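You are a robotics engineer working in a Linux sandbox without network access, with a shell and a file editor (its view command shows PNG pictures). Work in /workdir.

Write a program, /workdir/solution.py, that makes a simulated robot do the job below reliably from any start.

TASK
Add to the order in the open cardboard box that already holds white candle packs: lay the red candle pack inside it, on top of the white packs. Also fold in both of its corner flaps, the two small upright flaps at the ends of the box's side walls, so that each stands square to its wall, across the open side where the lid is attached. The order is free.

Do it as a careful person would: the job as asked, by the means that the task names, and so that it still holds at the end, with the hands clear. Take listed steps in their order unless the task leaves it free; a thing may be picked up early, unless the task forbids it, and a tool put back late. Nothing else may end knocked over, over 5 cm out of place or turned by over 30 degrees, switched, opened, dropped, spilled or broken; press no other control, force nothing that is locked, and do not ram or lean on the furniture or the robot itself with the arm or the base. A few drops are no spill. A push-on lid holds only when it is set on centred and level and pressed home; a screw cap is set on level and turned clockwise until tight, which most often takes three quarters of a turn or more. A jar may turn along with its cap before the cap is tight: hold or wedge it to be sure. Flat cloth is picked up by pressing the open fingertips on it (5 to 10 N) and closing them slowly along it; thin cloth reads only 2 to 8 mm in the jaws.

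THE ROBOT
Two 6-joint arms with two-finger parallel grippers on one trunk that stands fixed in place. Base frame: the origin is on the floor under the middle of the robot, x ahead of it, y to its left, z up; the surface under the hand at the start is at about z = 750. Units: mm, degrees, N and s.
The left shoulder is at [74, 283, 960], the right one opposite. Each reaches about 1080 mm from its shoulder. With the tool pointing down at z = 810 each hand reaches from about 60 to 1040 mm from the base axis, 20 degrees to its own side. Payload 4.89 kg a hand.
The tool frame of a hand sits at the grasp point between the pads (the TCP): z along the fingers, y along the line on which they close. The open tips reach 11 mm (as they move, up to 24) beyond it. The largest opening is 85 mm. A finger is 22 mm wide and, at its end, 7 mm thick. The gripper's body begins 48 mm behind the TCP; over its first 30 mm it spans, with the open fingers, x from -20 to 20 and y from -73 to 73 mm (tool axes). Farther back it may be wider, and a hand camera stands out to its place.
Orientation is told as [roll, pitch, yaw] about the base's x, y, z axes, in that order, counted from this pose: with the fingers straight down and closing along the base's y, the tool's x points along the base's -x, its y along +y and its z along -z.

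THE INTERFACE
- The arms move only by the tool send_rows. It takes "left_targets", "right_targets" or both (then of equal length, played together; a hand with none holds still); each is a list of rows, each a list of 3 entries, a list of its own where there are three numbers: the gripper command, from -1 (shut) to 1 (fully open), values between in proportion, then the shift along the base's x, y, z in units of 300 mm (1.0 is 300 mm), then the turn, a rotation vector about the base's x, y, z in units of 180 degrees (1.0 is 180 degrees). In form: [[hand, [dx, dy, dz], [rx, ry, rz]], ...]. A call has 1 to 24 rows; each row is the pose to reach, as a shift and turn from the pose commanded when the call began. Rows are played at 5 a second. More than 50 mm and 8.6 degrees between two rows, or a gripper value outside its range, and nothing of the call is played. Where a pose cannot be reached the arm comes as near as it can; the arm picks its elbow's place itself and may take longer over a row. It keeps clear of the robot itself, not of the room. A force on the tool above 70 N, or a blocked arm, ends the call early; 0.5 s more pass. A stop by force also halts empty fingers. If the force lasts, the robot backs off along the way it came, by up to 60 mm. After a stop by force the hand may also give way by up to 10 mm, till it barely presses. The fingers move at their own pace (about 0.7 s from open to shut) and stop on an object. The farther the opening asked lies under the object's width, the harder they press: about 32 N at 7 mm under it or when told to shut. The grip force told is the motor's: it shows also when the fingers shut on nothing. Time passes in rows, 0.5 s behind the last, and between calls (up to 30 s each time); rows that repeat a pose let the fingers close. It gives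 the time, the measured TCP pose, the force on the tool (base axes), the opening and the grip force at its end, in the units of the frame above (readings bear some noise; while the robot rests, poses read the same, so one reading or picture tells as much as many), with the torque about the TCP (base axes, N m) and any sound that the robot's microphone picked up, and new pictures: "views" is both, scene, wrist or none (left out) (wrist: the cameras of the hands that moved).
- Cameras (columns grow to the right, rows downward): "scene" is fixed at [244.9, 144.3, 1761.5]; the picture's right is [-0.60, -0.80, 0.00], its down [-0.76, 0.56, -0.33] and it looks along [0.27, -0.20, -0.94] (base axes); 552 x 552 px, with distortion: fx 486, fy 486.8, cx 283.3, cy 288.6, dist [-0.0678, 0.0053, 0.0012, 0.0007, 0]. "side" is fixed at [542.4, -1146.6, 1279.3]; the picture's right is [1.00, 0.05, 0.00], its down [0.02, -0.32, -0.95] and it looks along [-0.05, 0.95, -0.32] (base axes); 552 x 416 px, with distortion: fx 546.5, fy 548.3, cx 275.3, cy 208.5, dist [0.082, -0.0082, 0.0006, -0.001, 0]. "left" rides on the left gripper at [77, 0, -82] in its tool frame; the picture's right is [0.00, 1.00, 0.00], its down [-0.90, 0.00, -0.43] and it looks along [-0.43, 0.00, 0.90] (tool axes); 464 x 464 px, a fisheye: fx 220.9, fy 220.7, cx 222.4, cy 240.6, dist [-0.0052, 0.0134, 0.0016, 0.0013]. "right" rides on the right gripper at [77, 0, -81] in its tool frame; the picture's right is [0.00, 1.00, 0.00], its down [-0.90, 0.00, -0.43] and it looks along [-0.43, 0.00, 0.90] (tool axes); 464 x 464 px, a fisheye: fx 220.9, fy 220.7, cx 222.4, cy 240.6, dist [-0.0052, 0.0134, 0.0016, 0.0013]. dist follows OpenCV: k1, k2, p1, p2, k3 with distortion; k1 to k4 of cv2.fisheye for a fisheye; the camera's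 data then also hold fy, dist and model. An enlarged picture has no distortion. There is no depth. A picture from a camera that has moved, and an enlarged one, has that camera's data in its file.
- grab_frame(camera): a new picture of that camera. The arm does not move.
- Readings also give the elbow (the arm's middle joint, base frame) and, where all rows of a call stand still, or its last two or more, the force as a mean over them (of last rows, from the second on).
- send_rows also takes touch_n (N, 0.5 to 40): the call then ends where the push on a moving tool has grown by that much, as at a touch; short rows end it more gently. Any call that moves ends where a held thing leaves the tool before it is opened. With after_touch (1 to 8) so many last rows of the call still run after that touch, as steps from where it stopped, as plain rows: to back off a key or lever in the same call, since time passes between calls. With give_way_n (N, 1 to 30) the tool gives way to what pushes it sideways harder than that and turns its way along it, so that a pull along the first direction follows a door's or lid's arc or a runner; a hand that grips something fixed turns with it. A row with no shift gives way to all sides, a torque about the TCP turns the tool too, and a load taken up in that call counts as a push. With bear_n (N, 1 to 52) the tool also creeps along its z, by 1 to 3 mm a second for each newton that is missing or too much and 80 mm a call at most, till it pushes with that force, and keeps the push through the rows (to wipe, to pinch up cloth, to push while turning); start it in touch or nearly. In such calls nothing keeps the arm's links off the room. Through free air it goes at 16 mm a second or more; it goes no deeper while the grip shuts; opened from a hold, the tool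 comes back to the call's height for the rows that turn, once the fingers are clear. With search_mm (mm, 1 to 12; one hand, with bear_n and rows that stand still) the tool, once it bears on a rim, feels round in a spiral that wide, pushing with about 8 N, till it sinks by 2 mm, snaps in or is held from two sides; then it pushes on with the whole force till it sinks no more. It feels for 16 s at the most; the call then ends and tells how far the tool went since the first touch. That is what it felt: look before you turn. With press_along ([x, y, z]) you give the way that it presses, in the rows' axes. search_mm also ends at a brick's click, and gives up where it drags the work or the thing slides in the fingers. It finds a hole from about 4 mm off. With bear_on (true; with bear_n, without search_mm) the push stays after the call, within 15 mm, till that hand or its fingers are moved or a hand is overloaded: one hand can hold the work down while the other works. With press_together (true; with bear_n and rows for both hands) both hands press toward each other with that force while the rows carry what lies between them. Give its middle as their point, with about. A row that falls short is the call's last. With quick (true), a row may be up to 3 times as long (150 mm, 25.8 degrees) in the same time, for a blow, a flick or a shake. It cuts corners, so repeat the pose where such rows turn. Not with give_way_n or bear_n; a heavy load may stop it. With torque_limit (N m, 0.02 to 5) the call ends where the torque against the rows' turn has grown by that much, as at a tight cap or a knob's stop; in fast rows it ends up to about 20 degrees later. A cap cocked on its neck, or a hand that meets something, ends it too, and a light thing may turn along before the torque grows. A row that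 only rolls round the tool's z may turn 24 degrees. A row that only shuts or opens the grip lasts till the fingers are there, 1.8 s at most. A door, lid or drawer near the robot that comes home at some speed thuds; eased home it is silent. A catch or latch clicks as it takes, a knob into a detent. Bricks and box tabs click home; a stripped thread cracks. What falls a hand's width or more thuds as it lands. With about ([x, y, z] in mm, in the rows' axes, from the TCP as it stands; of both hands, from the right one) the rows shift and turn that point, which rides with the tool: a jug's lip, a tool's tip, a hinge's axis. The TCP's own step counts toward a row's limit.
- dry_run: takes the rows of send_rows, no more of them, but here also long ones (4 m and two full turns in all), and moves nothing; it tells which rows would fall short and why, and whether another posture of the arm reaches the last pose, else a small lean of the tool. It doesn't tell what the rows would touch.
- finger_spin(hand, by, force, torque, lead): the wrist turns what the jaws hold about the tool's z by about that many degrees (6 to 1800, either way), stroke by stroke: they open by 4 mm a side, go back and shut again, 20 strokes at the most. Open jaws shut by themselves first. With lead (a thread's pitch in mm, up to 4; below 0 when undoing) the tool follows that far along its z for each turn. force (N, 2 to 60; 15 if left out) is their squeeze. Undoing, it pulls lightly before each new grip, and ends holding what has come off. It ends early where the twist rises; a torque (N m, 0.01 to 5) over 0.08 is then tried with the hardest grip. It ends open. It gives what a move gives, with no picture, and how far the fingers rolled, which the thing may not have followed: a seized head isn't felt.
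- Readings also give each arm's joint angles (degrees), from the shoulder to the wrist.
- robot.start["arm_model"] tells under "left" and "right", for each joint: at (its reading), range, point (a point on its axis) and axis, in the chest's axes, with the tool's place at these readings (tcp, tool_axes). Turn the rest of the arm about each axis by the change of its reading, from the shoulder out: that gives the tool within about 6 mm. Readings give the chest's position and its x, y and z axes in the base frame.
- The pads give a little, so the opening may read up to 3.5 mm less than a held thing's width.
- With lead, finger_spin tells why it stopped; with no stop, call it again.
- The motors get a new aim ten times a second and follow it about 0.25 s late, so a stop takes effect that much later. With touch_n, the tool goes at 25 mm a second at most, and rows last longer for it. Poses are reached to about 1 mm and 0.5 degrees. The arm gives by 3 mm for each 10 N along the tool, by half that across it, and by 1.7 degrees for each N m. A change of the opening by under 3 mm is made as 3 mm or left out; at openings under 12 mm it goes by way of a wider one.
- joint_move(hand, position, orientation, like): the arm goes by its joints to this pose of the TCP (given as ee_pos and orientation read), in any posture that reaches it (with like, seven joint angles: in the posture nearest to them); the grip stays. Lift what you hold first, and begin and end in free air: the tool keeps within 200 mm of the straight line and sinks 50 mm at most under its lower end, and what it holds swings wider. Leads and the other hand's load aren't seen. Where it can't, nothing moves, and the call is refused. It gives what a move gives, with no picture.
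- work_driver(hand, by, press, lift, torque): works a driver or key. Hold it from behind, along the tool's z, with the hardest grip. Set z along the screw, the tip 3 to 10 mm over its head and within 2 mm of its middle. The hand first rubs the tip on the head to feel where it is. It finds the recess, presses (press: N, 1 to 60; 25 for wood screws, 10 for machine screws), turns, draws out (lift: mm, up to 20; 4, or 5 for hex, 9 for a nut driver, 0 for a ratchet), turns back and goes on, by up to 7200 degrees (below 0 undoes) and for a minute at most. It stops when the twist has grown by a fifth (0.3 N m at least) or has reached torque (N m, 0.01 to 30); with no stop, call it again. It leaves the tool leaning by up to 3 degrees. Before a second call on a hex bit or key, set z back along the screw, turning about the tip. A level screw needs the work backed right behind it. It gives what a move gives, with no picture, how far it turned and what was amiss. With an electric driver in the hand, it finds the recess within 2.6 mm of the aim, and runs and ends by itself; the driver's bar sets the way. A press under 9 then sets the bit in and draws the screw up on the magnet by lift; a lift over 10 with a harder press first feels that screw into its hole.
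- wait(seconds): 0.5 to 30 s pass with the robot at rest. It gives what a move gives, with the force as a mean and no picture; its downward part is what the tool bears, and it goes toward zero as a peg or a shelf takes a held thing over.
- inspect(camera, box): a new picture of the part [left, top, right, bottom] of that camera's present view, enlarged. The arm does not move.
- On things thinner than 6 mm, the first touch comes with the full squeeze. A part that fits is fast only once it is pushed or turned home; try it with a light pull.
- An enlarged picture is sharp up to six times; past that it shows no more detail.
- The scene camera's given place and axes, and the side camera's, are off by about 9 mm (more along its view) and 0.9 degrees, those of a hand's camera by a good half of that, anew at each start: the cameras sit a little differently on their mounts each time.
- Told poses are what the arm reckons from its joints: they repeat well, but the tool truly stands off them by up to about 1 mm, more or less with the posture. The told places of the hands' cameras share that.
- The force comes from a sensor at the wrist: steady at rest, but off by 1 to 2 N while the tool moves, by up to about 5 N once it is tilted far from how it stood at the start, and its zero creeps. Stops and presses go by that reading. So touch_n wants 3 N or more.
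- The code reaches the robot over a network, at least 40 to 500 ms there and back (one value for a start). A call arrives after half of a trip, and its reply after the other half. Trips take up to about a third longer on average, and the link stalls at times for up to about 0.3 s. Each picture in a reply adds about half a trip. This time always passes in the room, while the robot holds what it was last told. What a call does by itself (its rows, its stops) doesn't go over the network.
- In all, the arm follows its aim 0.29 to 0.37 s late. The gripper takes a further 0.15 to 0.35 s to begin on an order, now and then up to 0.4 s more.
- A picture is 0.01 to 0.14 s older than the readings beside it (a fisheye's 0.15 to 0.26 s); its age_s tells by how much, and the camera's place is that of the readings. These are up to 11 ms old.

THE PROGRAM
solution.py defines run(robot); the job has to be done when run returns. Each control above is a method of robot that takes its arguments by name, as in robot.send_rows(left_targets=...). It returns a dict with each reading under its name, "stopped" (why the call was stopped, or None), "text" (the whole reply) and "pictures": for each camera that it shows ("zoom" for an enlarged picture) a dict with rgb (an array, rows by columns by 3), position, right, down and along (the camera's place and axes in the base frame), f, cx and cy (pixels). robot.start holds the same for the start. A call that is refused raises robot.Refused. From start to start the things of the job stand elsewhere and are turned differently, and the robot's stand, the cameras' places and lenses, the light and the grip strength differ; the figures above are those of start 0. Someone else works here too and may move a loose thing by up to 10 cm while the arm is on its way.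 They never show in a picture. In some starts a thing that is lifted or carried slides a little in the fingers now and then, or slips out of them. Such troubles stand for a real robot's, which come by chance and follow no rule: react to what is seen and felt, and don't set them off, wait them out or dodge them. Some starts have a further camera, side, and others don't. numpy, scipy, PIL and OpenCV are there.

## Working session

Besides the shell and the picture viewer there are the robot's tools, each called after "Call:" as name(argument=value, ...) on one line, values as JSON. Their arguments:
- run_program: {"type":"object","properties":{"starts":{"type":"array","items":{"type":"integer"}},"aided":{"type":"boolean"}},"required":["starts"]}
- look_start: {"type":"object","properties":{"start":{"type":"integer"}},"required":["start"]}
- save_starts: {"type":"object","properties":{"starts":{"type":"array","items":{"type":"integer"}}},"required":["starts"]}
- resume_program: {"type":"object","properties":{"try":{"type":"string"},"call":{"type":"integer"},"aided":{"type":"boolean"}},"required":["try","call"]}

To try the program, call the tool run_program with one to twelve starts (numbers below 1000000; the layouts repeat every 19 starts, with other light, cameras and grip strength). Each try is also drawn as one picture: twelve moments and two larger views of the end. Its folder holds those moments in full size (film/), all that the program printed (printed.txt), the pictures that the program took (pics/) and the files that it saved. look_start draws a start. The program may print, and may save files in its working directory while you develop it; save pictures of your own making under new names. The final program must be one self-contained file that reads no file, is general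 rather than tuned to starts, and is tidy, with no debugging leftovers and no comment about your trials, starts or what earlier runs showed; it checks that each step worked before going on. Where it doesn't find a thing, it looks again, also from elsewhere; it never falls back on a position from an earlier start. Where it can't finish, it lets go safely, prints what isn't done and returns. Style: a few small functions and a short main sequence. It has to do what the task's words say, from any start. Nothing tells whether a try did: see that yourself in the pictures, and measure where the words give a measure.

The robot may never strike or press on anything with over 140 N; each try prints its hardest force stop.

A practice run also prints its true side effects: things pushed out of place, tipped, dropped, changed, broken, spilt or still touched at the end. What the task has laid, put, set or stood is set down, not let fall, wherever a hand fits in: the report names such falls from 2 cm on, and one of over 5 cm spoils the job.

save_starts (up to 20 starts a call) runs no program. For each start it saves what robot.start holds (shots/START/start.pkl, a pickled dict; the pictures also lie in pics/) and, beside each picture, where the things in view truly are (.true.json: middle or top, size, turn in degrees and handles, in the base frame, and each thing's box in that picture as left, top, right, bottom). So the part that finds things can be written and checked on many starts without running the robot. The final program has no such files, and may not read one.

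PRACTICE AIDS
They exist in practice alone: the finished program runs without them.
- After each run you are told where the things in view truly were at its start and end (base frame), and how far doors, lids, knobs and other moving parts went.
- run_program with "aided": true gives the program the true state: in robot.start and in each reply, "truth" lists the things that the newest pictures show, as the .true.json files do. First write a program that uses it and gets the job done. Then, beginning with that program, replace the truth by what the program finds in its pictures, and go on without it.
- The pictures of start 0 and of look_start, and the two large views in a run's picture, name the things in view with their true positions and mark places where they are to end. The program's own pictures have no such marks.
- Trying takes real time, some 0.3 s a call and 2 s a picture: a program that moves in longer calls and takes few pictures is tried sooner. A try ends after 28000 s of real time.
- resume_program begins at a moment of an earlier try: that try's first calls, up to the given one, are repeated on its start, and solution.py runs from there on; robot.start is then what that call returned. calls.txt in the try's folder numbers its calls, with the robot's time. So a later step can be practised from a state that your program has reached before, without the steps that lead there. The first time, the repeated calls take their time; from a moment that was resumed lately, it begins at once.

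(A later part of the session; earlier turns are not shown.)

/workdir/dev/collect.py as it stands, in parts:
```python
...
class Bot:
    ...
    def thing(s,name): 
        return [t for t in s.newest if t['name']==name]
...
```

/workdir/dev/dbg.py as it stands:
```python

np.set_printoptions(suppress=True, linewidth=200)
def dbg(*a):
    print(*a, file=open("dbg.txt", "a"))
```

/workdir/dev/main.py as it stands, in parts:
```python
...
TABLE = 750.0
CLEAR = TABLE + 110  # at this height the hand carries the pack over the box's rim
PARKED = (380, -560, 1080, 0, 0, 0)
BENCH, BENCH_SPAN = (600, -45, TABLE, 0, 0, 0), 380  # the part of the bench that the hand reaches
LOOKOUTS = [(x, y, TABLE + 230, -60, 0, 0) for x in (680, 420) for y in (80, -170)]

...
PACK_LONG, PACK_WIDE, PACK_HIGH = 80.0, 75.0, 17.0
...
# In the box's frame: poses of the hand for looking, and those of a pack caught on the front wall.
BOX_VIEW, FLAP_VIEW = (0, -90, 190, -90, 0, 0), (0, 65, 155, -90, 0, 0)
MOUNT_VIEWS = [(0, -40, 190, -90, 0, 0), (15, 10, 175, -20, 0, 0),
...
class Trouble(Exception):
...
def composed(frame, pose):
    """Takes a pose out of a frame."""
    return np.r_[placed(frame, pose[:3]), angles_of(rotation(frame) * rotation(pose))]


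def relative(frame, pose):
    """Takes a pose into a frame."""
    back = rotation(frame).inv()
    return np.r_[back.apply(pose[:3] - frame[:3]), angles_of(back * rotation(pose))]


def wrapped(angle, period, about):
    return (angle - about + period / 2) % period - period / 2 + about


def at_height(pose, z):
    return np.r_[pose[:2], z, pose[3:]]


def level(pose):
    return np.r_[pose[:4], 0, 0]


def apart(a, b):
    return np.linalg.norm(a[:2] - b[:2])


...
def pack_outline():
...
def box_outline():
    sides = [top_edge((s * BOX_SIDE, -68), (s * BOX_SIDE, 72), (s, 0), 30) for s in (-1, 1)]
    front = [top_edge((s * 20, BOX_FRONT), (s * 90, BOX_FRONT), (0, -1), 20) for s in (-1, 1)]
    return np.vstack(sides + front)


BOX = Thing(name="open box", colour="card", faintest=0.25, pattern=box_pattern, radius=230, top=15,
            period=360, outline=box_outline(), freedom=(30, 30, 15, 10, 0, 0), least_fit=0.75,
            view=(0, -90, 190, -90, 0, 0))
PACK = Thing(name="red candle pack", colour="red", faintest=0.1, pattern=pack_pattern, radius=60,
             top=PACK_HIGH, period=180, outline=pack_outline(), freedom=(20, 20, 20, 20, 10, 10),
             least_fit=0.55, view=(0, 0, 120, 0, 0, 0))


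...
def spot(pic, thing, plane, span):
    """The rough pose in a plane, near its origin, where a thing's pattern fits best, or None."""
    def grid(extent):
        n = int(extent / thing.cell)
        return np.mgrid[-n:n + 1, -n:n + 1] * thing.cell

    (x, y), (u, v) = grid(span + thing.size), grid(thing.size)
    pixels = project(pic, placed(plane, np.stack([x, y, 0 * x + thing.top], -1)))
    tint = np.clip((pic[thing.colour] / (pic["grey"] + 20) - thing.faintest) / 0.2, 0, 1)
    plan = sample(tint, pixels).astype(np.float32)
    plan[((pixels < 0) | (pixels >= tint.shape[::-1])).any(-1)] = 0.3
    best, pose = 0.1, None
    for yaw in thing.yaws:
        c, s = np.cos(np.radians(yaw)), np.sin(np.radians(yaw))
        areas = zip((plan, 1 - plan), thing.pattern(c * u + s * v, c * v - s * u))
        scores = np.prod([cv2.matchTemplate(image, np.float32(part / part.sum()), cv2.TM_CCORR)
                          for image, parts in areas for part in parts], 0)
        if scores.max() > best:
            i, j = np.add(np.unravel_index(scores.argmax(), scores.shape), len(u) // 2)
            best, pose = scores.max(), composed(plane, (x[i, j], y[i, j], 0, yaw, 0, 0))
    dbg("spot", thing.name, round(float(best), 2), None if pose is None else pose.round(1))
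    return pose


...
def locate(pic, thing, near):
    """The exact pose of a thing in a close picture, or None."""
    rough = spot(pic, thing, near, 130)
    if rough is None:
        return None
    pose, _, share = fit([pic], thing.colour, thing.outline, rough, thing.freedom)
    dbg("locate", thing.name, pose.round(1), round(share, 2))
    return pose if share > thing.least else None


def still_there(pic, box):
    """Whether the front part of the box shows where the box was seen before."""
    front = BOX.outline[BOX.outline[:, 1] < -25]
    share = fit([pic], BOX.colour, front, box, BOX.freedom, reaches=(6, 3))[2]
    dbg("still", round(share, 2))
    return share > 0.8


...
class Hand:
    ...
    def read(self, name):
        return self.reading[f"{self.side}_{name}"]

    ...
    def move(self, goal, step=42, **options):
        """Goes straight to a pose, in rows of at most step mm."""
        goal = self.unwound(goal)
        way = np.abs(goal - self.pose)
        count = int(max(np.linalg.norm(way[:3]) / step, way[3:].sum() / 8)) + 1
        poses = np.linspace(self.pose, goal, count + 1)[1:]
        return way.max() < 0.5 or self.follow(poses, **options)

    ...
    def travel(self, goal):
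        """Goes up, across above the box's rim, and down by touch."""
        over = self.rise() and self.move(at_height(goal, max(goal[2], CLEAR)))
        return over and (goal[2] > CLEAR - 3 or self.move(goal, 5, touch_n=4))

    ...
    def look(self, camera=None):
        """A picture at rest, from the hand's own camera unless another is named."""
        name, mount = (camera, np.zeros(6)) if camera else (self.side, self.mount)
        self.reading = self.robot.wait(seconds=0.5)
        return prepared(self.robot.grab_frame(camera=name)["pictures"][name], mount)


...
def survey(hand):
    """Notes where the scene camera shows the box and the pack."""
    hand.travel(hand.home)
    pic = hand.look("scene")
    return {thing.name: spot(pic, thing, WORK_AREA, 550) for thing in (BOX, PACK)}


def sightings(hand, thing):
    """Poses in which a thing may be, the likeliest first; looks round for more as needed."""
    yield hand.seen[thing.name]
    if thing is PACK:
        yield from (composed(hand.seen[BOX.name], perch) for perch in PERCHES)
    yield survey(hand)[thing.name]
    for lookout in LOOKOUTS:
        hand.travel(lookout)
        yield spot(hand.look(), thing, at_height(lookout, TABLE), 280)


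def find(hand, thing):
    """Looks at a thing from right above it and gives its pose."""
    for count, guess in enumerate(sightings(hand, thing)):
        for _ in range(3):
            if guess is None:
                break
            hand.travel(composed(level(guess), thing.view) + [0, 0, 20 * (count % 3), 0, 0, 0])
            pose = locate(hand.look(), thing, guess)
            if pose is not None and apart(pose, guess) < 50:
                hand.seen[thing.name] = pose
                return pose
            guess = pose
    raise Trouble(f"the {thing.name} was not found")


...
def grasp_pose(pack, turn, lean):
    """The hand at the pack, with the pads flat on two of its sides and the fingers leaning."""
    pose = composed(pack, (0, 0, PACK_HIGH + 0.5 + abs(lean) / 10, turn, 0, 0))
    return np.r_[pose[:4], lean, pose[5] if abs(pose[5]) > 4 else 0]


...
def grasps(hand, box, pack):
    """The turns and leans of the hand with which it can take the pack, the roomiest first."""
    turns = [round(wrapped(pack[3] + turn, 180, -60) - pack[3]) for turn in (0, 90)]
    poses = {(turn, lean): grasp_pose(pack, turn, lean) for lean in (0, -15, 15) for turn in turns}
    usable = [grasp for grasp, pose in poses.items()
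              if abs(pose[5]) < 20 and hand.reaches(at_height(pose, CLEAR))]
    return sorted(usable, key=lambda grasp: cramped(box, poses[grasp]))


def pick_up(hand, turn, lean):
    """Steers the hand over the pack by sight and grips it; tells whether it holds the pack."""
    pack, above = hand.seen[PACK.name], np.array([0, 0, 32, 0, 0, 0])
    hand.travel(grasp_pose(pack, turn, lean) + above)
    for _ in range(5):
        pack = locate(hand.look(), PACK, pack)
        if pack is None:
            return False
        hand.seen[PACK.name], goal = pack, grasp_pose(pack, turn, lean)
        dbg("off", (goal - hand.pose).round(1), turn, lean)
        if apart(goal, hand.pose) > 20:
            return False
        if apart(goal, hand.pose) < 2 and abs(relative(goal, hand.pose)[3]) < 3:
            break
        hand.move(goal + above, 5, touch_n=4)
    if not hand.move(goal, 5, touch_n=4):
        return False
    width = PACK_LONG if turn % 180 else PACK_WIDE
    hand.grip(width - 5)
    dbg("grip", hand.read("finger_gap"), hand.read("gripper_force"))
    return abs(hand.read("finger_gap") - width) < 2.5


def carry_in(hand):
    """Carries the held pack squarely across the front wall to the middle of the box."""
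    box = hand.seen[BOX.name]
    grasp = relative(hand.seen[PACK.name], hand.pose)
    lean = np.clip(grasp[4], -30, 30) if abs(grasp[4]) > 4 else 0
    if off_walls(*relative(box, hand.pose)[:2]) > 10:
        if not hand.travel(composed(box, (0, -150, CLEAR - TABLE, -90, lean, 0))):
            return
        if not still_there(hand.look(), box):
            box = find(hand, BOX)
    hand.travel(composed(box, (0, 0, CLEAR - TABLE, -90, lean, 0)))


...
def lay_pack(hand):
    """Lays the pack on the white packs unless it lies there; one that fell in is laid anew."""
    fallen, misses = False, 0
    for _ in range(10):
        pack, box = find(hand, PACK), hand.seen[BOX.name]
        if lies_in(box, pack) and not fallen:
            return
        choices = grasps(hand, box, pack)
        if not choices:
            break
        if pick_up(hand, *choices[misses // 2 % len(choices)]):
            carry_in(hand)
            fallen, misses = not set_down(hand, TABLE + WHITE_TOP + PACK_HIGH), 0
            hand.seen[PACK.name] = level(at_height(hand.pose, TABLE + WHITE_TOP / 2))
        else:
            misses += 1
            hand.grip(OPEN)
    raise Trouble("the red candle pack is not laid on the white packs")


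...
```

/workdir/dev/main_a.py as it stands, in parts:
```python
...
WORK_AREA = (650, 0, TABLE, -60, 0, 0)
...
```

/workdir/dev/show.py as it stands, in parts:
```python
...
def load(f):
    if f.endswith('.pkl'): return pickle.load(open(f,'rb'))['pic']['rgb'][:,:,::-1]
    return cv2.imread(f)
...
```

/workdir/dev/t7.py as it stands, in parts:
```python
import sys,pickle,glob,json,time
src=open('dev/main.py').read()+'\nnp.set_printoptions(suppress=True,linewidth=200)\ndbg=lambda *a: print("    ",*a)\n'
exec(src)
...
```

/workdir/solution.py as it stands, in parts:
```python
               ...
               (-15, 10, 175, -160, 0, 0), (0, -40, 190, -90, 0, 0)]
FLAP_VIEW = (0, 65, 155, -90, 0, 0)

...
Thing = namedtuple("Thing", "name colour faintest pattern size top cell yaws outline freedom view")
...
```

```bash
cd /workdir && python3 - <<'E'
s=open('dev/main.py').read()
def rep(a,b):
    global s
    assert s.count(a)==1,(a,s.count(a))
    s=s.replace(a,b)
rep('''BOX = Thing(name="open box", colour="card", faintest=0.25, pattern=box_pattern, radius=230, top=15,
            period=360, outline=box_outline(), freedom=(30, 30, 15, 10, 0, 0), least_fit=0.75,
            view=(0, -90, 190, -90, 0, 0))
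PACK = Thing(name="red candle pack", colour="red", faintest=0.1, pattern=pack_pattern, radius=60,
             top=PACK_HIGH, period=180, outline=pack_outline(), freedom=(20, 20, 20, 20, 10, 10),
             least_fit=0.55, view=(0, 0, 120, 0, 0, 0))
''','''Thing = namedtuple("Thing", "name colour faintest pattern radius top cell period yaw_step "
                            "outline freedom least_fit view")
BOX = Thing("open box", colour="card", faintest=0.25, pattern=box_pattern, radius=230, top=15,
            cell=4.5, period=360, yaw_step=3, outline=box_outline(),
            freedom=(30, 30, 15, 10, 0, 0), least_fit=0.75, view=(0, -90, 190, -90, 0, 0))
PACK = Thing("red candle pack", colour="red", faintest=0.1, pattern=pack_pattern, radius=60,
             top=PACK_HIGH, cell=2.2, period=180, yaw_step=6, outline=pack_outline(),
             freedom=(20, 20, 20, 20, 10, 10), least_fit=0.55, view=(0, 0, 120, 0, 0, 0))
''')
rep('BOX_VIEW, FLAP_VIEW = (0, -90, 190, -90, 0, 0), (0, 65, 155, -90, 0, 0)','FLAP_VIEW = (0, 65, 155, -90, 0, 0)')
rep('grid(span + thing.size), grid(thing.size)','grid(span + thing.radius), grid(thing.radius)')
rep('best, pose = 0.1, None\n    for yaw in thing.yaws:','best, pose = 0.2, None\n    for yaw in np.arange(-thing.period / 2, thing.period / 2, thing.yaw_step):')
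rep('share > thing.least else','share > thing.least_fit else')
rep('spot(pic, thing, WORK_AREA, 550)','spot(pic, thing, BENCH, BENCH_SPAN)')
rep('''        yield spot(hand.look(), thing, at_height(lookout, TABLE), 280)''','''        yield spot(hand.look(), thing, BENCH, BENCH_SPAN)''')
rep('''            hand.travel(composed(level(guess), thing.view) + [0, 0, 20 * (count % 3), 0, 0, 0])
''','''            base = np.r_[guess[:3], wrapped(guess[3], thing.period, EASY_YAW), 0, 0]
            hand.travel(composed(base, thing.view) + [0, 0, 20 * (count % 3), 0, 0, 0])
''')
rep('''PARKED = (380''','''EASY_YAW = -60  # the hand has most room to turn about this yaw
PARKED = (380''')
rep('LOOKOUTS = [(x, y, TABLE + 230, -60, 0, 0)','LOOKOUTS = [(x, y, TABLE + 230, EASY_YAW, 0, 0)')
rep('wrapped(pack[3] + turn, 180, -60)','wrapped(pack[3] + turn, 180, EASY_YAW)')
rep('''def pick_up(hand, turn, lean):
    """Steers the hand over the pack by sight and grips it; tells whether it holds the pack."""
    pack, above = hand.seen[PACK.name], np.array([0, 0, 32, 0, 0, 0])
    hand.travel(grasp_pose(pack, turn, lean) + above)
    for _ in range(5):
        pack = locate(hand.look(), PACK, pack)
        if pack is None:
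            return False
        hand.seen[PACK.name], goal = pack, grasp_pose(pack, turn, lean)
        dbg("off", (goal - hand.pose).round(1), turn, lean)
        if apart(goal, hand.pose) > 20:
            return False
        if apart(goal, hand.pose) < 2 and abs(relative(goal, hand.pose)[3]) < 3:
            break
        hand.move(goal + above, 5, touch_n=4)
    if not hand.move(goal, 5, touch_n=4):
        return False
''','''def line_up(hand, turn, lean):
    """Steers the open hand to just above the pack; tells whether the pack shows below it."""
    above = np.array([0, 0, 32, 0, 0, 0])
    hand.travel(grasp_pose(hand.seen[PACK.name], turn, lean) + above)
    for _ in range(5):
        pack = locate(hand.look(), PACK, hand.seen[PACK.name])
        if pack is None:
            return False
        hand.seen[PACK.name], goal = pack, grasp_pose(pack, turn, lean)
        dbg("off", (goal - hand.pose).round(1), turn, lean)
        if apart(goal, hand.pose) > 20:
            return False
        if apart(goal, hand.pose) < 2 and abs(relative(goal, hand.pose)[3]) < 3:
            break
        hand.move(goal + above, 5, touch_n=4)
    return True


def pick_up(hand, turn, lean, by_feel):
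    """Grips the pack, by_feel even if the last look misses it; tells whether it holds the pack."""
    if not line_up(hand, turn, lean) and not by_feel:
        return False
    goal = grasp_pose(hand.seen[PACK.name], turn, lean)
    if apart(goal, hand.pose) > 20 or not hand.move(goal, 5, touch_n=4):
        return False
''')
rep('''        if not hand.travel(composed(box, (0, -150, CLEAR - TABLE, -90, lean, 0))):
            return
        if not still_there(hand.look(), box):
            box = find(hand, BOX)
    hand.travel(composed(box, (0, 0, CLEAR - TABLE, -90, lean, 0)))
''','''        hand.travel(composed(box, (-20, -145, CLEAR - TABLE, -90, lean, 0)))
        if hand.holding and not still_there(hand.look(), box):
            box = find(hand, BOX)
    if hand.holding:
        hand.travel(composed(box, (0, 0, CLEAR - TABLE, -90, lean, 0)))
''')
rep('pick_up(hand, *choices[misses // 2 % len(choices)]):','pick_up(hand, *choices[misses // 2 % len(choices)], by_feel=misses % 2):')
open('dev/main.py','w').write(s)
E
cat dev/main.py dev/dbg.py > solution.py && python3 -c "import solution" && awk 'length>100{print FILENAME": "FNR}' dev/main.py
```

```text
dev/main.py: 300
```

```bash
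cd /workdir && python3 - <<'E'
import json,glob
seen={}
for s in (0,5,11):
  for f in glob.glob(f'shots/{s}/pics/*.true.json'):
    for t in json.load(open(f))['things']:
        if 'foot_top_z' in t: seen[(s,t['name'],tuple(t['centre']))]=(t['size'],t['foot_top_z'])
for k,v in sorted(seen.items()): print(k,v)
E
```

```text
(0, 'candle pack', (444.0, -214.0, 758.0)) ([80.0, 75.0, 17.0], [750.0, 767.0])
(0, 'candle pack', (500.0, 0.0, 758.0)) ([80.0, 75.0, 17.0], [750.0, 767.0])
(0, 'candle pack', (713.0, 29.0, 760.0)) ([80.0, 75.0, 17.0], [752.0, 769.0])
(0, 'open cardboard box', (769.0, 64.0, 785.0)) ([207.0, 169.0, 70.0], [750.0, 820.0])
(5, 'candle pack', (509.0, -302.0, 758.0)) ([80.0, 75.0, 17.0], [750.0, 767.0])
(5, 'candle pack', (550.0, 0.0, 758.0)) ([80.0, 75.0, 17.0], [750.0, 767.0])
(5, 'candle pack', (763.0, 29.0, 760.0)) ([80.0, 75.0, 17.0], [752.0, 769.0])
(5, 'open cardboard box', (819.0, 64.0, 785.0)) ([207.0, 169.0, 70.0], [750.0, 820.0])
(11, 'candle pack', (550.0, 50.0, 758.0)) ([80.0, 75.0, 17.0], [750.0, 767.0])
(11, 'candle pack', (675.0, -82.0, 758.0)) ([80.0, 75.0, 17.0], [750.0, 767.0])
```

View /workdir/start0/pics/000_side.png

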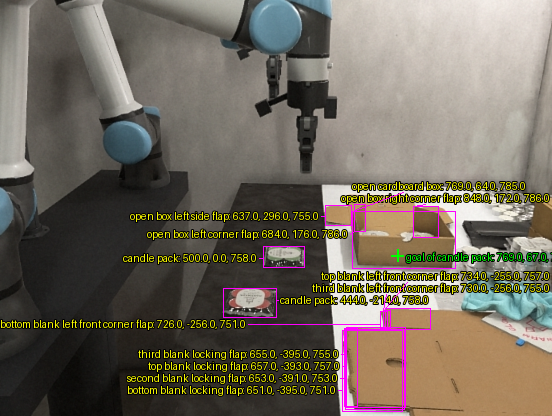

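Call:
run_program(starts=[300,301,302,303,304,305,306,307,308,309,310,311])

```text
start 300: the program ran to its end; ended at 120 s after 73 calls; force stops 0; side effects: none; picture: runs/014_start300/film.png
truly, at the start (base frame, mm): candle pack middle [634.0, -89.0, 758.0], turned 125.0 degrees; inside of the open box top [823.0, 156.0, 752.0], turned -3.0 degrees; open box right corner flap middle [907.0, 257.0, 786.0], turned to 42.0 degrees (shut 90.0, open 0.0); open box left corner flap middle [743.0, 269.0, 786.0], turned to 30.0 degrees (shut 90.0, open 0.0); candle pack middle [500.0, 50.0, 758.0], turned -90.0 degrees; top blank left front corner flap middle [734.0, -205.0, 757.0], turned to 0.0 degrees (shut 90.0, open 0.0); third blank left front corner flap middle [730.0, -206.0, 755.0], turned to 0.0 degrees (shut 90.0, open 0.0); bottom blank left front corner flap middle [726.0, -206.0, 751.0], turned to 0.0 degrees (shut 90.0, open 0.0); second blank left front corner flap middle [730.0, -203.0, 753.0], turned to 0.0 degrees (shut 90.0, open 0.0); top blank locking flap middle [657.0, -343.0, 757.0], turned to -0.0 degrees (shut 90.0, open 0.0); second blank locking flap middle [653.0, -341.0, 753.0], turned to -0.0 degrees (shut 90.0, open 0.0); third blank locking flap middle [655.0, -345.0, 755.0], turned to -0.0 degrees (shut 90.0, open 0.0); bottom blank locking flap middle [651.0, -345.0, 751.0], turned to -0.0 degrees (shut 90.0, open 0.0); top blank rim fold middle [693.0, -343.0, 757.0], turned to -0.0 degrees (shut 90.0, open 0.0); open box left side flap middle [702.0, 391.0, 755.0], turned to 7.0 degrees (shut 90.0, open 0.0); bottom blank rim fold middle [687.0, -344.0, 751.0], turned to -0.0 degrees (shut 90.0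, open 0.0)
truly, at the end (base frame, mm): candle pack middle [824.0, 154.0, 777.0], turned 87.0 degrees; inside of the open box top [823.0, 156.0, 752.0], turned -3.0 degrees; open box right corner flap middle [895.0, 231.0, 786.0], turned to 90.9 degrees (shut 90.0, open 0.0); open box left corner flap middle [759.0, 238.0, 786.0], turned to 89.8 degrees (shut 90.0, open 0.0); open box left side flap middle [702.0, 391.0, 755.0], turned to 6.9 degrees (shut 90.0, open 0.0)
truly, parts that move: open box right corner flap turns from 90 (shut) to 0 (open) degrees: 42 at the start, 42 to 90.9 on the way, 90.9 at the end; open box left corner flap turns from 90 (shut) to 0 (open) degrees: 30 at the start, 30 to 89.8 on the way, 89.8 at the end; top blank left front corner flap turns from 90 (shut) to 0 (open) degrees: 0 at the start, 0 to 0 on the way, 0 at the end; third blank left front corner flap turns from 90 (shut) to 0 (open) degrees: 0 at the start, 0 to 0 on the way, 0 at the end; bottom blank left front corner flap turns from 90 (shut) to 0 (open) degrees: 0 at the start, 0 to 0 on the way, 0 at the end; second blank left front corner flap turns from 90 (shut) to 0 (open) degrees: 0 at the start, 0 to 0 on the way, 0 at the end; top blank locking flap turns from 90 (shut) to 0 (open) degrees: -0 at the start, -0 to -0 on the way, -0 at the end; second blank locking flap turns from 90 (shut) to 0 (open) degrees: -0 at the start, -0 to -0 on the way, -0 at the end
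The red pack lies on the white packs and both corner flaps stand square.

start 301: the program ran to its end; ended at 104 s after 73 calls; force stops 0; side effects: none; picture: runs/014_start301/film.png
truly, at the start (base frame, mm): candle pack middle [458.0, -260.0, 758.0], turned -148.0 degrees; inside of the open box top [819.0, 67.0, 752.0], turned 0.0 degrees; open box right corner flap middle [898.0, 172.0, 786.0], turned to 42.0 degrees (shut 90.0, open 0.0); open box left corner flap middle [734.0, 176.0, 786.0], turned to 30.0 degrees (shut 90.0, open 0.0); candle pack middle [550.0, 0.0, 758.0], turned -90.0 degrees; open box left side flap middle [687.0, 296.0, 755.0], turned to 7.0 degrees (shut 90.0, open 0.0); candle pack middle [763.0, 29.0, 760.0], turned 2.0 degrees; third blank left front corner flap middle [780.0, -256.0, 755.0], turned to 0.0 degrees (shut 90.0, open 0.0); bottom blank left front corner flap middle [776.0, -256.0, 751.0], turned to 0.0 degrees (shut 90.0, open 0.0); top blank left front corner flap middle [784.0, -255.0, 757.0], turned to 0.0 degrees (shut 90.0, open 0.0); second blank left front corner flap middle [780.0, -253.0, 753.0], turned to 0.0 degrees (shut 90.0, open 0.0); candle pack middle [766.0, 110.0, 760.0], turned 0.0 degrees; open box lid middle [819.0, 299.0, 751.0], turned to -0.0 degrees (shut 90.0, open 0.0); open cardboard box middle [819.0, 64.0, 785.0], turned 0.0 degrees; open box back wall middle [819.0, 184.0, 751.0], turned to 0.0 degrees (shut 90.0, open 0.0); open box tuck flap middle [819.0, 411.0, 759.0], turned to 14.0 degrees (shut 90.0, open 0.0)
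truly, at the end (base frame, mm): candle pack middle [820.0, 66.0, 777.0], turned -89.0 degrees; inside of the open box top [819.0, 67.0, 752.0], turned 0.0 degrees; open box right corner flap middle [887.0, 145.0, 786.0], turned to 90.7 degrees (shut 90.0, open 0.0); open box left corner flap middle [751.0, 146.0, 786.0], turned to 89.6 degrees (shut 90.0, open 0.0); open box left side flap middle [687.0, 296.0, 755.0], turned to 6.9 degrees (shut 90.0, open 0.0); candle pack middle [766.0, 107.0, 760.0], turned 1.0 degrees; candle pack middle [550.0, 0.0, 758.0], turned -90.0 degrees; open box lid middle [819.0, 299.0, 751.0], turned to -0.0 degrees (shut 90.0, open 0.0); open box back wall middle [819.0, 184.0, 751.0], turned to 0.0 degrees (shut 90.0, open 0.0); open box tuck flap middle [819.0, 411.0, 759.0], turned to 14.2 degrees (shut 90.0, open 0.0); candle pack middle [763.0, 29.0, 760.0], turned 2.0 degrees
truly, parts that move: open box right corner flap turns from 90 (shut) to 0 (open) degrees: 42 at the start, 42 to 90.7 on the way, 90.7 at the end; open box left corner flap turns from 90 (shut) to 0 (open) degrees: 30 at the start, 30 to 89.6 on the way, 89.6 at the end; open box left side flap turns from 90 (shut) to 0 (open) degrees: 7 at the start, 6.9 to 7 on the way, 6.9 at the end; third blank left front corner flap turns from 90 (shut) to 0 (open) degrees: 0 at the start, 0 to 0 on the way, 0 at the end; bottom blank left front corner flap turns from 90 (shut) to 0 (open) degrees: 0 at the start, 0 to 0 on the way, 0 at the end; top blank left front corner flap turns from 90 (shut) to 0 (open) degrees: 0 at the start, 0 to 0 on the way, 0 at the end; second blank left front corner flap turns from 90 (shut) to 0 (open) degrees: 0 at the start, 0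 to 0 on the way, 0 at the end; open box lid turns from 90 (shut) to 0 (open) degrees: -0 at the start, -0 to -0 on the way, -0 at the end
The red pack lies on the white packs and both corner flaps stand square.

start 302: the program ran to its end; ended at 126 s after 87 calls; force stops 0; side effects: none; picture: runs/014_start302/film.png
truly, at the start (base frame, mm): candle pack middle [436.0, -313.0, 758.0], turned 32.0 degrees; inside of the open box top [719.0, 67.0, 752.0], turned 0.0 degrees; open box right corner flap middle [798.0, 172.0, 786.0], turned to 42.0 degrees (shut 90.0, open 0.0); open box left corner flap middle [634.0, 176.0, 786.0], turned to 30.0 degrees (shut 90.0, open 0.0); open box left side flap middle [587.0, 296.0, 755.0], turned to 7.0 degrees (shut 90.0, open 0.0); open box lid middle [719.0, 299.0, 751.0], turned to -0.0 degrees (shut 90.0, open 0.0); open box tuck flap middle [719.0, 411.0, 759.0], turned to 14.0 degrees (shut 90.0, open 0.0); open box back wall middle [719.0, 184.0, 751.0], turned to 0.0 degrees (shut 90.0, open 0.0); candle pack middle [666.0, 110.0, 760.0], turned 0.0 degrees; open box right side flap middle [850.0, 296.0, 758.0], turned to 13.0 degrees (shut 90.0, open 0.0); candle pack middle [770.0, 107.0, 760.0], turned 0.0 degrees; candle pack middle [663.0, 29.0, 760.0], turned 2.0 degrees; open cardboard box middle [719.0, 64.0, 785.0], turned 0.0 degrees; candle pack middle [450.0, 0.0, 758.0], turned -90.0 degrees; top blank left front corner flap middle [684.0, -255.0, 757.0], turned to 0.0 degrees (shut 90.0, open 0.0); third blank left front corner flap middle [680.0, -256.0, 755.0], turned to 0.0 degrees (shut 90.0, open 0.0)
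truly, at the end (base frame, mm): candle pack middle [720.0, 66.0, 777.0], turned 91.0 degrees; inside of the open box top [719.0, 67.0, 752.0], turned 0.0 degrees; open box right corner flap middle [787.0, 145.0, 786.0], turned to 90.6 degrees (shut 90.0, open 0.0); open box left corner flap middle [651.0, 146.0, 786.0], turned to 90.0 degrees (shut 90.0, open 0.0); open box left side flap middle [587.0, 296.0, 755.0], turned to 6.9 degrees (shut 90.0, open 0.0); open box lid middle [719.0, 299.0, 751.0], turned to -0.0 degrees (shut 90.0, open 0.0); open box tuck flap middle [719.0, 411.0, 759.0], turned to 14.2 degrees (shut 90.0, open 0.0); open box back wall middle [719.0, 184.0, 751.0], turned to 0.0 degrees (shut 90.0, open 0.0); candle pack middle [666.0, 107.0, 760.0], turned 1.0 degrees; open box right side flap middle [850.0, 296.0, 758.0], turned to 12.9 degrees (shut 90.0, open 0.0); candle pack middle [770.0, 107.0, 760.0], turned 0.0 degrees; candle pack middle [663.0, 29.0, 760.0], turned 2.0 degrees; open cardboard box middle [719.0, 64.0, 785.0], turned 0.0 degrees; candle pack middle [761.0, 29.0, 760.0], turned 0.0 degrees; third blank locking flap middle [605.0, -395.0, 755.0], turned to -0.0 degrees (shut 90.0, open 0.0); top blank locking flap middle [607.0, -393.0, 757.0], turned to -0.0 degrees (shut 90.0, open 0.0)
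truly, parts that move: open box right corner flap turns from 90 (shut) to 0 (open) degrees: 42 at the start, 42 to 90.6 on the way, 90.6 at the end; open box left corner flap turns from 90 (shut) to 0 (open) degrees: 30 at the start, 30 to 90 on the way, 90 at the end; open box left side flap turns from 90 (shut) to 0 (open) degrees: 7 at the start, 6.9 to 7 on the way, 6.9 at the end; open box lid turns from 90 (shut) to 0 (open) degrees: -0 at the start, -0 to -0 on the way, -0 at the end; open box tuck flap turns from 90 (shut) to 0 (open) degrees: 14 at the start, 14 to 14.2 on the way, 14.2 at the end; open box back wall turns from 90 (shut) to 0 (open) degrees: 0 at the start, 0 to 0 on the way, 0 at the end; open box right side flap turns from 90 (shut) to 0 (open) degrees: 13 at the start, 12.9 to 13 on the way, 12.9 at the end; top blank left front corner flap turns from 90 (shut) to 0 (open) degrees: 0 at the start, 0 to 0 on the way, 0 at the end
The red pack lies on the white packs and both corner flaps stand square.

start 303: the program ran to its end; ended at 110 s after 73 calls; force stops 0; side effects: none; picture: runs/014_start303/film.png
truly, at the start (base frame, mm): candle pack middle [422.0, -167.0, 758.0], turned -62.0 degrees; inside of the open box top [836.0, 185.0, 752.0], turned 3.0 degrees; open box right corner flap middle [910.0, 293.0, 786.0], turned to 42.0 degrees (shut 90.0, open 0.0); open box left corner flap middle [746.0, 290.0, 786.0], turned to 30.0 degrees (shut 90.0, open 0.0); open box left side flap middle [693.0, 408.0, 755.0], turned to 7.0 degrees (shut 90.0, open 0.0); candle pack middle [550.0, 50.0, 758.0], turned -90.0 degrees; open box tuck flap middle [819.0, 529.0, 759.0], turned to 14.0 degrees (shut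 90.0, open 0.0); open box lid middle [825.0, 417.0, 751.0], turned to -0.0 degrees (shut 90.0, open 0.0); top blank left front corner flap middle [784.0, -205.0, 757.0], turned to 0.0 degrees (shut 90.0, open 0.0); third blank left front corner flap middle [780.0, -206.0, 755.0], turned to 0.0 degrees (shut 90.0, open 0.0); second blank left front corner flap middle [780.0, -203.0, 753.0], turned to 0.0 degrees (shut 90.0, open 0.0); bottom blank left front corner flap middle [776.0, -206.0, 751.0], turned to 0.0 degrees (shut 90.0, open 0.0); open box back wall middle [830.0, 302.0, 751.0], turned to 0.0 degrees (shut 90.0, open 0.0); candle pack middle [781.0, 226.0, 760.0], turned 3.0 degrees; candle pack middle [782.0, 144.0, 760.0], turned 5.0 degrees; open cardboard box middle [836.0, 182.0, 785.0], turned 3.0 degrees
truly, at the end (base frame, mm): candle pack middle [836.0, 184.0, 777.0], turned -87.0 degrees; inside of the open box top [836.0, 185.0, 752.0], turned 3.0 degrees; open box right corner flap middle [900.0, 267.0, 786.0], turned to 90.3 degrees (shut 90.0, open 0.0); open box left corner flap middle [764.0, 260.0, 786.0], turned to 90.1 degrees (shut 90.0, open 0.0); open box left side flap middle [693.0, 408.0, 755.0], turned to 6.9 degrees (shut 90.0, open 0.0); open box tuck flap middle [819.0, 528.0, 759.0], turned to 14.2 degrees (shut 90.0, open 0.0); open box lid middle [825.0, 417.0, 751.0], turned to -0.0 degrees (shut 90.0, open 0.0); open box back wall middle [830.0, 302.0, 751.0], turned to 0.0 degrees (shut 90.0, open 0.0); candle pack middle [781.0, 222.0, 760.0], turned 4.0 degrees; open box right side flap middle [956.0, 421.0, 758.0], turned to 12.9 degrees (shut 90.0, open 0.0); candle pack middle [885.0, 227.0, 760.0], turned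 3.0 degrees; candle pack middle [782.0, 144.0, 760.0], turned 5.0 degrees
truly, parts that move: open box right corner flap turns from 90 (shut) to 0 (open) degrees: 42 at the start, 42 to 90.3 on the way, 90.3 at the end; open box left corner flap turns from 90 (shut) to 0 (open) degrees: 30 at the start, 30 to 90.1 on the way, 90.1 at the end; open box left side flap turns from 90 (shut) to 0 (open) degrees: 7 at the start, 6.9 to 7 on the way, 6.9 at the end; open box tuck flap turns from 90 (shut) to 0 (open) degrees: 14 at the start, 14 to 14.2 on the way, 14.2 at the end; open box lid turns from 90 (shut) to 0 (open) degrees: -0 at the start, -0 to -0 on the way, -0 at the end; top blank left front corner flap turns from 90 (shut) to 0 (open) degrees: 0 at the start, 0 to 0 on the way, 0 at the end; third blank left front corner flap turns from 90 (shut) to 0 (open) degrees: 0 at the start, 0 to 0 on the way, 0 at the end; second blank left front corner flap turns from 90 (shut) to 0 (open) degrees: 0 at the start, 0 to 0 on the way, 0 at the end
The red pack lies on the white packs and both corner flaps stand square.

start 304: the program ran to its end; ended at 126 s after 74 calls; force stops 0; side effects: none; picture: runs/014_start304/film.png
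truly, at the start (base frame, mm): candle pack middle [444.0, -214.0, 758.0], turned 179.0 degrees; inside of the open box top [769.0, 67.0, 752.0], turned 0.0 degrees; open box right corner flap middle [848.0, 172.0, 786.0], turned to 42.0 degrees (shut 90.0, open 0.0); open box left corner flap middle [684.0, 176.0, 786.0], turned to 30.0 degrees (shut 90.0, open 0.0); top blank left front corner flap middle [734.0, -255.0, 757.0], turned to 0.0 degrees (shut 90.0, open 0.0); third blank left front corner flap middle [730.0, -256.0, 755.0], turned to 0.0 degrees (shut 90.0, open 0.0); second blank left front corner flap middle [730.0, -253.0, 753.0], turned to 0.0 degrees (shut 90.0, open 0.0); bottom blank left front corner flap middle [726.0, -256.0, 751.0], turned to 0.0 degrees (shut 90.0, open 0.0); top blank locking flap middle [657.0, -393.0, 757.0], turned to -0.0 degrees (shut 90.0, open 0.0); top blank rim fold middle [693.0, -393.0, 757.0], turned to -0.0 degrees (shut 90.0, open 0.0); second blank locking flap middle [653.0, -391.0, 753.0], turned to -0.0 degrees (shut 90.0, open 0.0); third blank locking flap middle [655.0, -395.0, 755.0], turned to -0.0 degrees (shut 90.0, open 0.0); bottom blank locking flap middle [651.0, -395.0, 751.0], turned to -0.0 degrees (shut 90.0, open 0.0); bottom blank rim fold middle [687.0, -394.0, 751.0], turned to -0.0 degrees (shut 90.0, open 0.0); top blank front wall middle [732.0, -393.0, 757.0], turned to 0.0 degrees (shut 90.0, open 0.0); second blank front wall middle [728.0, -391.0, 753.0], turned to 0.0 degrees (shut 90.0, open 0.0)
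truly, at the end (base frame, mm): candle pack middle [769.0, 66.0, 777.0], turned 91.0 degrees; inside of the open box top [769.0, 67.0, 752.0], turned 0.0 degrees; open box right corner flap middle [837.0, 146.0, 786.0], turned to 89.9 degrees (shut 90.0, open 0.0); open box left corner flap middle [701.0, 146.0, 786.0], turned to 89.9 degrees (shut 90.0, open 0.0); open box left side flap middle [637.0, 296.0, 755.0], turned to 6.9 degrees (shut 90.0, open 0.0); open box tuck flap middle [769.0, 411.0, 759.0], turned to 14.2 degrees (shut 90.0, open 0.0); open box lid middle [769.0, 299.0, 751.0], turned to -0.0 degrees (shut 90.0, open 0.0); open box back wall middle [769.0, 184.0, 751.0], turned to 0.0 degrees (shut 90.0, open 0.0)
truly, parts that move: open box right corner flap turns from 90 (shut) to 0 (open) degrees: 42 at the start, 42 to 89.9 on the way, 89.9 at the end; open box left corner flap turns from 90 (shut) to 0 (open) degrees: 30 at the start, 30 to 89.9 on the way, 89.9 at the end; top blank left front corner flap turns from 90 (shut) to 0 (open) degrees: 0 at the start, 0 to 0 on the way, 0 at the end; third blank left front corner flap turns from 90 (shut) to 0 (open) degrees: 0 at the start, 0 to 0 on the way, 0 at the end; second blank left front corner flap turns from 90 (shut) to 0 (open) degrees: 0 at the start, 0 to 0 on the way, 0 at the end; bottom blank left front corner flap turns from 90 (shut) to 0 (open) degrees: 0 at the start, 0 to 0 on the way, 0 at the end; top blank locking flap turns from 90 (shut) to 0 (open) degrees: -0 at the start, -0 to -0 on the way, -0 at the end; top blank rim fold turns from 90 (shut) to 0 (open) degrees: -0 at the start, -0 to -0 on the way, -0 at the end
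The red pack lies on the white packs and both corner flaps stand square.

start 305: the program ran to its end; ended at 109 s after 73 calls; force stops 0; side effects: none; picture: runs/014_start305/film.png
truly, at the start (base frame, mm): candle pack middle [520.0, -203.0, 758.0], turned 137.0 degrees; inside of the open box top [800.0, 221.0, 752.0], turned 4.0 degrees; open box right corner flap middle [872.0, 330.0, 786.0], turned to 42.0 degrees (shut 90.0, open 0.0); open box left corner flap middle [708.0, 324.0, 786.0], turned to 30.0 degrees (shut 90.0, open 0.0); candle pack middle [500.0, 50.0, 758.0], turned -90.0 degrees; open box left side flap middle [654.0, 442.0, 755.0], turned to 7.0 degrees (shut 90.0, open 0.0); candle pack middle [746.0, 179.0, 760.0], turned 6.0 degrees; top blank left front corner flap middle [734.0, -205.0, 757.0], turned to 0.0 degrees (shut 90.0, open 0.0); third blank left front corner flap middle [730.0, -206.0, 755.0], turned to 0.0 degrees (shut 90.0, open 0.0); second blank left front corner flap middle [730.0, -203.0, 753.0], turned to 0.0 degrees (shut 90.0, open 0.0); candle pack middle [744.0, 261.0, 760.0], turned 4.0 degrees; bottom blank left front corner flap middle [726.0, -206.0, 751.0], turned to 0.0 degrees (shut 90.0, open 0.0); open box lid middle [785.0, 453.0, 751.0], turned to -0.0 degrees (shut 90.0, open 0.0); open cardboard box middle [800.0, 218.0, 785.0], turned 4.0 degrees; open box back wall middle [793.0, 338.0, 751.0], turned to 0.0 degrees (shut 90.0, open 0.0); open box tuck flap middle [778.0, 564.0, 759.0], turned to 14.0 degrees (shut 90.0, open 0.0)
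truly, at the end (base frame, mm): candle pack middle [801.0, 220.0, 777.0], turned 94.0 degrees; inside of the open box top [800.0, 221.0, 752.0], turned 4.0 degrees; open box right corner flap middle [863.0, 304.0, 786.0], turned to 90.2 degrees (shut 90.0, open 0.0); open box left corner flap middle [727.0, 296.0, 786.0], turned to 89.4 degrees (shut 90.0, open 0.0); open box left side flap middle [654.0, 442.0, 755.0], turned to 6.9 degrees (shut 90.0, open 0.0); candle pack middle [745.0, 258.0, 760.0], turned 5.0 degrees; open box lid middle [785.0, 453.0, 751.0], turned to -0.0 degrees (shut 90.0, open 0.0); open box back wall middle [793.0, 338.0, 751.0], turned to 0.0 degrees (shut 90.0, open 0.0); open box tuck flap middle [778.0, 564.0, 759.0], turned to 14.2 degrees (shut 90.0, open 0.0)
truly, parts that move: open box right corner flap turns from 90 (shut) to 0 (open) degrees: 42 at the start, 42 to 90.2 on the way, 90.2 at the end; open box left corner flap turns from 90 (shut) to 0 (open) degrees: 30 at the start, 30 to 89.4 on the way, 89.4 at the end; open box left side flap turns from 90 (shut) to 0 (open) degrees: 7 at the start, 6.9 to 7 on the way, 6.9 at the end; top blank left front corner flap turns from 90 (shut) to 0 (open) degrees: 0 at the start, 0 to 0 on the way, 0 at the end; third blank left front corner flap turns from 90 (shut) to 0 (open) degrees: 0 at the start, 0 to 0 on the way, 0 at the end; second blank left front corner flap turns from 90 (shut) to 0 (open) degrees: 0 at the start, 0 to 0 on the way, 0 at the end; bottom blank left front corner flap turns from 90 (shut) to 0 (open) degrees: 0 at the start, 0 to 0 on the way, 0 at the end; open box lid turns from 90 (shut) to 0 (open) degrees: -0 at the start, -0 to -0 on the way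, -0 at the end
The red pack lies on the white packs and both corner flaps stand square.

start 306: the program ran to its end; ended at 164 s after 90 calls; force stops 0; side effects: none; picture: runs/014_start306/film.png
truly, at the start (base frame, mm): candle pack middle [657.0, -147.0, 758.0], turned 107.0 degrees; inside of the open box top [799.0, 37.0, 752.0], turned 2.0 degrees; open box right corner flap middle [874.0, 144.0, 786.0], turned to 42.0 degrees (shut 90.0, open 0.0); open box left corner flap middle [710.0, 143.0, 786.0], turned to 30.0 degrees (shut 90.0, open 0.0); candle pack middle [550.0, 0.0, 758.0], turned -90.0 degrees; third blank left front corner flap middle [780.0, -256.0, 755.0], turned to 0.0 degrees (shut 90.0, open 0.0); top blank left front corner flap middle [784.0, -255.0, 757.0], turned to 0.0 degrees (shut 90.0, open 0.0); bottom blank left front corner flap middle [776.0, -256.0, 751.0], turned to 0.0 degrees (shut 90.0, open 0.0); second blank left front corner flap middle [780.0, -253.0, 753.0], turned to 0.0 degrees (shut 90.0, open 0.0); candle pack middle [744.0, -3.0, 760.0], turned 4.0 degrees; top blank locking flap middle [707.0, -393.0, 757.0], turned to -0.0 degrees (shut 90.0, open 0.0); second blank locking flap middle [703.0, -391.0, 753.0], turned to -0.0 degrees (shut 90.0, open 0.0); third blank locking flap middle [705.0, -395.0, 755.0], turned to -0.0 degrees (shut 90.0, open 0.0); bottom blank locking flap middle [701.0, -395.0, 751.0], turned to -0.0 degrees (shut 90.0, open 0.0); open cardboard box middle [799.0, 34.0, 785.0], turned 2.0 degrees; open box left side flap middle [659.0, 261.0, 755.0], turned to 7.0 degrees (shut 90.0, open 0.0)
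truly, at the end (base frame, mm): candle pack middle [800.0, 36.0, 777.0], turned 93.0 degrees; inside of the open box top [799.0, 37.0, 752.0], turned 2.0 degrees; open box right corner flap middle [864.0, 118.0, 786.0], turned to 89.8 degrees (shut 90.0, open 0.0); open box left corner flap middle [728.0, 113.0, 786.0], turned to 90.0 degrees (shut 90.0, open 0.0); open box left side flap middle [659.0, 261.0, 755.0], turned to 6.9 degrees (shut 90.0, open 0.0); candle pack middle [550.0, 0.0, 758.0], turned -90.0 degrees
truly, parts that move: open box right corner flap turns from 90 (shut) to 0 (open) degrees: 42 at the start, 42 to 89.8 on the way, 89.8 at the end; open box left corner flap turns from 90 (shut) to 0 (open) degrees: 30 at the start, 30 to 90 on the way, 90 at the end; third blank left front corner flap turns from 90 (shut) to 0 (open) degrees: 0 at the start, 0 to 0 on the way, 0 at the end; top blank left front corner flap turns from 90 (shut) to 0 (open) degrees: 0 at the start, 0 to 0 on the way, 0 at the end; bottom blank left front corner flap turns from 90 (shut) to 0 (open) degrees: 0 at the start, 0 to 0 on the way, 0 at the end; second blank left front corner flap turns from 90 (shut) to 0 (open) degrees: 0 at the start, 0 to 0 on the way, 0 at the end; top blank locking flap turns from 90 (shut) to 0 (open) degrees: -0 at the start, -0 to -0 on the way, -0 at the end; second blank locking flap turns from 90 (shut) to 0 (open) degrees: -0 at the start, -0 to -0 on the way, -0 at the end
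The red pack lies on the white packs and both corner flaps stand square.

start 307: the program ran to its end; ended at 109 s after 73 calls; force stops 0; side effects: none; picture: runs/014_start307/film.png
truly, at the start (base frame, mm): candle pack middle [644.0, -191.0, 758.0], turned -63.0 degrees; inside of the open box top [769.0, 67.0, 752.0], turned 0.0 degrees; open box right corner flap middle [848.0, 172.0, 786.0], turned to 42.0 degrees (shut 90.0, open 0.0); open box left corner flap middle [684.0, 176.0, 786.0], turned to 30.0 degrees (shut 90.0, open 0.0); open box left side flap middle [637.0, 296.0, 755.0], turned to 7.0 degrees (shut 90.0, open 0.0); open box tuck flap middle [769.0, 411.0, 759.0], turned to 14.0 degrees (shut 90.0, open 0.0); open box lid middle [769.0, 299.0, 751.0], turned to -0.0 degrees (shut 90.0, open 0.0); candle pack middle [500.0, 0.0, 758.0], turned -90.0 degrees; open box back wall middle [769.0, 184.0, 751.0], turned to 0.0 degrees (shut 90.0, open 0.0); top blank left front corner flap middle [734.0, -255.0, 757.0], turned to 0.0 degrees (shut 90.0, open 0.0); third blank left front corner flap middle [730.0, -256.0, 755.0], turned to 0.0 degrees (shut 90.0, open 0.0); bottom blank left front corner flap middle [726.0, -256.0, 751.0], turned to 0.0 degrees (shut 90.0, open 0.0); second blank left front corner flap middle [730.0, -253.0, 753.0], turned to 0.0 degrees (shut 90.0, open 0.0); candle pack middle [716.0, 110.0, 760.0], turned 0.0 degrees; open box right side flap middle [900.0, 296.0, 758.0], turned to 13.0 degrees (shut 90.0, open 0.0); candle pack middle [713.0, 29.0, 760.0], turned 2.0 degrees
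truly, at the end (base frame, mm): candle pack middle [770.0, 67.0, 777.0], turned -89.0 degrees; inside of the open box top [769.0, 67.0, 752.0], turned 0.0 degrees; open box right corner flap middle [837.0, 146.0, 786.0], turned to 89.7 degrees (shut 90.0, open 0.0); open box left corner flap middle [701.0, 146.0, 786.0], turned to 89.6 degrees (shut 90.0, open 0.0); open box left side flap middle [637.0, 296.0, 755.0], turned to 6.9 degrees (shut 90.0, open 0.0); open box tuck flap middle [769.0, 411.0, 759.0], turned to 14.2 degrees (shut 90.0, open 0.0); open box lid middle [769.0, 299.0, 751.0], turned to -0.0 degrees (shut 90.0, open 0.0); open box back wall middle [769.0, 184.0, 751.0], turned to 0.0 degrees (shut 90.0, open 0.0); candle pack middle [716.0, 107.0, 760.0], turned 1.0 degrees; open box right side flap middle [900.0, 296.0, 758.0], turned to 12.9 degrees (shut 90.0, open 0.0); candle pack middle [820.0, 107.0, 760.0], turned 0.0 degrees; candle pack middle [713.0, 29.0, 760.0], turned 2.0 degrees; open cardboard box middle [769.0, 64.0, 785.0], turned 0.0 degrees
truly, parts that move: open box right corner flap turns from 90 (shut) to 0 (open) degrees: 42 at the start, 42 to 89.7 on the way, 89.7 at the end; open box left corner flap turns from 90 (shut) to 0 (open) degrees: 30 at the start, 30 to 89.6 on the way, 89.6 at the end; open box left side flap turns from 90 (shut) to 0 (open) degrees: 7 at the start, 6.9 to 7 on the way, 6.9 at the end; open box tuck flap turns from 90 (shut) to 0 (open) degrees: 14 at the start, 14 to 14.2 on the way, 14.2 at the end; open box lid turns from 90 (shut) to 0 (open) degrees: -0 at the start, -0 to -0 on the way, -0 at the end; open box back wall turns from 90 (shut) to 0 (open) degrees: 0 at the start, 0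 to 0 on the way, 0 at the end; top blank left front corner flap turns from 90 (shut) to 0 (open) degrees: 0 at the start, 0 to 0 on the way, 0 at the end; third blank left front corner flap turns from 90 (shut) to 0 (open) degrees: 0 at the start, 0 to 0 on the way, 0 at the end
The red pack lies on the white packs and both corner flaps stand square.

start 308: the program ran to its end; ended at 129 s after 87 calls; force stops 0; side effects: none; picture: runs/014_start308/film.png
truly, at the start (base frame, mm): candle pack middle [449.0, -257.0, 758.0], turned -58.0 degrees; inside of the open box top [776.0, 138.0, 752.0], turned 9.0 degrees; open box right corner flap middle [838.0, 254.0, 786.0], turned to 42.0 degrees (shut 90.0, open 0.0); open box left corner flap middle [675.0, 233.0, 786.0], turned to 30.0 degrees (shut 90.0, open 0.0); candle pack middle [500.0, 0.0, 758.0], turned -90.0 degrees; open box left side flap middle [610.0, 345.0, 755.0], turned to 7.0 degrees (shut 90.0, open 0.0); open box tuck flap middle [723.0, 478.0, 759.0], turned to 14.0 degrees (shut 90.0, open 0.0); open box lid middle [740.0, 368.0, 751.0], turned to -0.0 degrees (shut 90.0, open 0.0); candle pack middle [726.0, 92.0, 760.0], turned 11.0 degrees; open cardboard box middle [776.0, 135.0, 785.0], turned 9.0 degrees; open box back wall middle [758.0, 254.0, 751.0], turned to 0.0 degrees (shut 90.0, open 0.0); top blank left front corner flap middle [734.0, -255.0, 757.0], turned to 0.0 degrees (shut 90.0, open 0.0); second blank left front corner flap middle [730.0, -253.0, 753.0], turned to 0.0 degrees (shut 90.0, open 0.0); third blank left front corner flap middle [730.0, -256.0, 755.0], turned to 0.0 degrees (shut 90.0, open 0.0); bottom blank left front corner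 flap middle [726.0, -256.0, 751.0], turned to 0.0 degrees (shut 90.0, open 0.0); candle pack middle [717.0, 173.0, 760.0], turned 9.0 degrees
truly, at the end (base frame, mm): candle pack middle [776.0, 137.0, 777.0], turned -81.0 degrees; inside of the open box top [776.0, 138.0, 752.0], turned 9.0 degrees; open box right corner flap middle [831.0, 226.0, 786.0], turned to 90.6 degrees (shut 90.0, open 0.0); open box left corner flap middle [697.0, 205.0, 786.0], turned to 90.5 degrees (shut 90.0, open 0.0); open box left side flap middle [610.0, 345.0, 755.0], turned to 6.9 degrees (shut 90.0, open 0.0); open box tuck flap middle [723.0, 478.0, 759.0], turned to 14.2 degrees (shut 90.0, open 0.0); open box lid middle [740.0, 368.0, 751.0], turned to -0.0 degrees (shut 90.0, open 0.0); open box back wall middle [758.0, 254.0, 751.0], turned to 0.0 degrees (shut 90.0, open 0.0); open box right side flap middle [870.0, 385.0, 758.0], turned to 12.9 degrees (shut 90.0, open 0.0); candle pack middle [717.0, 169.0, 760.0], turned 10.0 degrees; candle pack middle [820.0, 185.0, 760.0], turned 9.0 degrees; candle pack middle [726.0, 92.0, 760.0], turned 11.0 degrees; open cardboard box middle [776.0, 135.0, 785.0], turned 9.0 degrees
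truly, parts that move: open box right corner flap turns from 90 (shut) to 0 (open) degrees: 42 at the start, 42 to 90.6 on the way, 90.6 at the end; open box left corner flap turns from 90 (shut) to 0 (open) degrees: 30 at the start, 30 to 90.5 on the way, 90.5 at the end; open box left side flap turns from 90 (shut) to 0 (open) degrees: 7 at the start, 6.9 to 7 on the way, 6.9 at the end; open box tuck flap turns from 90 (shut) to 0 (open) degrees: 14 at the start, 14 to 14.2 on the way, 14.2 at the end; open box lid turns from 90 (shut) to 0 (open) degrees: -0 at the start, -0 to -0 on the way, -0 at the end; open box back wall turns from 90 (shut) to 0 (open) degrees: 0 at the start, 0 to 0 on the way, 0 at the end; top blank left front corner flap turns from 90 (shut) to 0 (open) degrees: 0 at the start, 0 to 0 on the way, 0 at the end; second blank left front corner flap turns from 90 (shut) to 0 (open) degrees: 0 at the start, 0 to 0 on the way, 0 at the end
The red pack lies on the white packs and both corner flaps stand square.

start 309: the program ran to its end; ended at 108 s after 73 calls; force stops 0; side effects: none; picture: runs/014_start309/film.png
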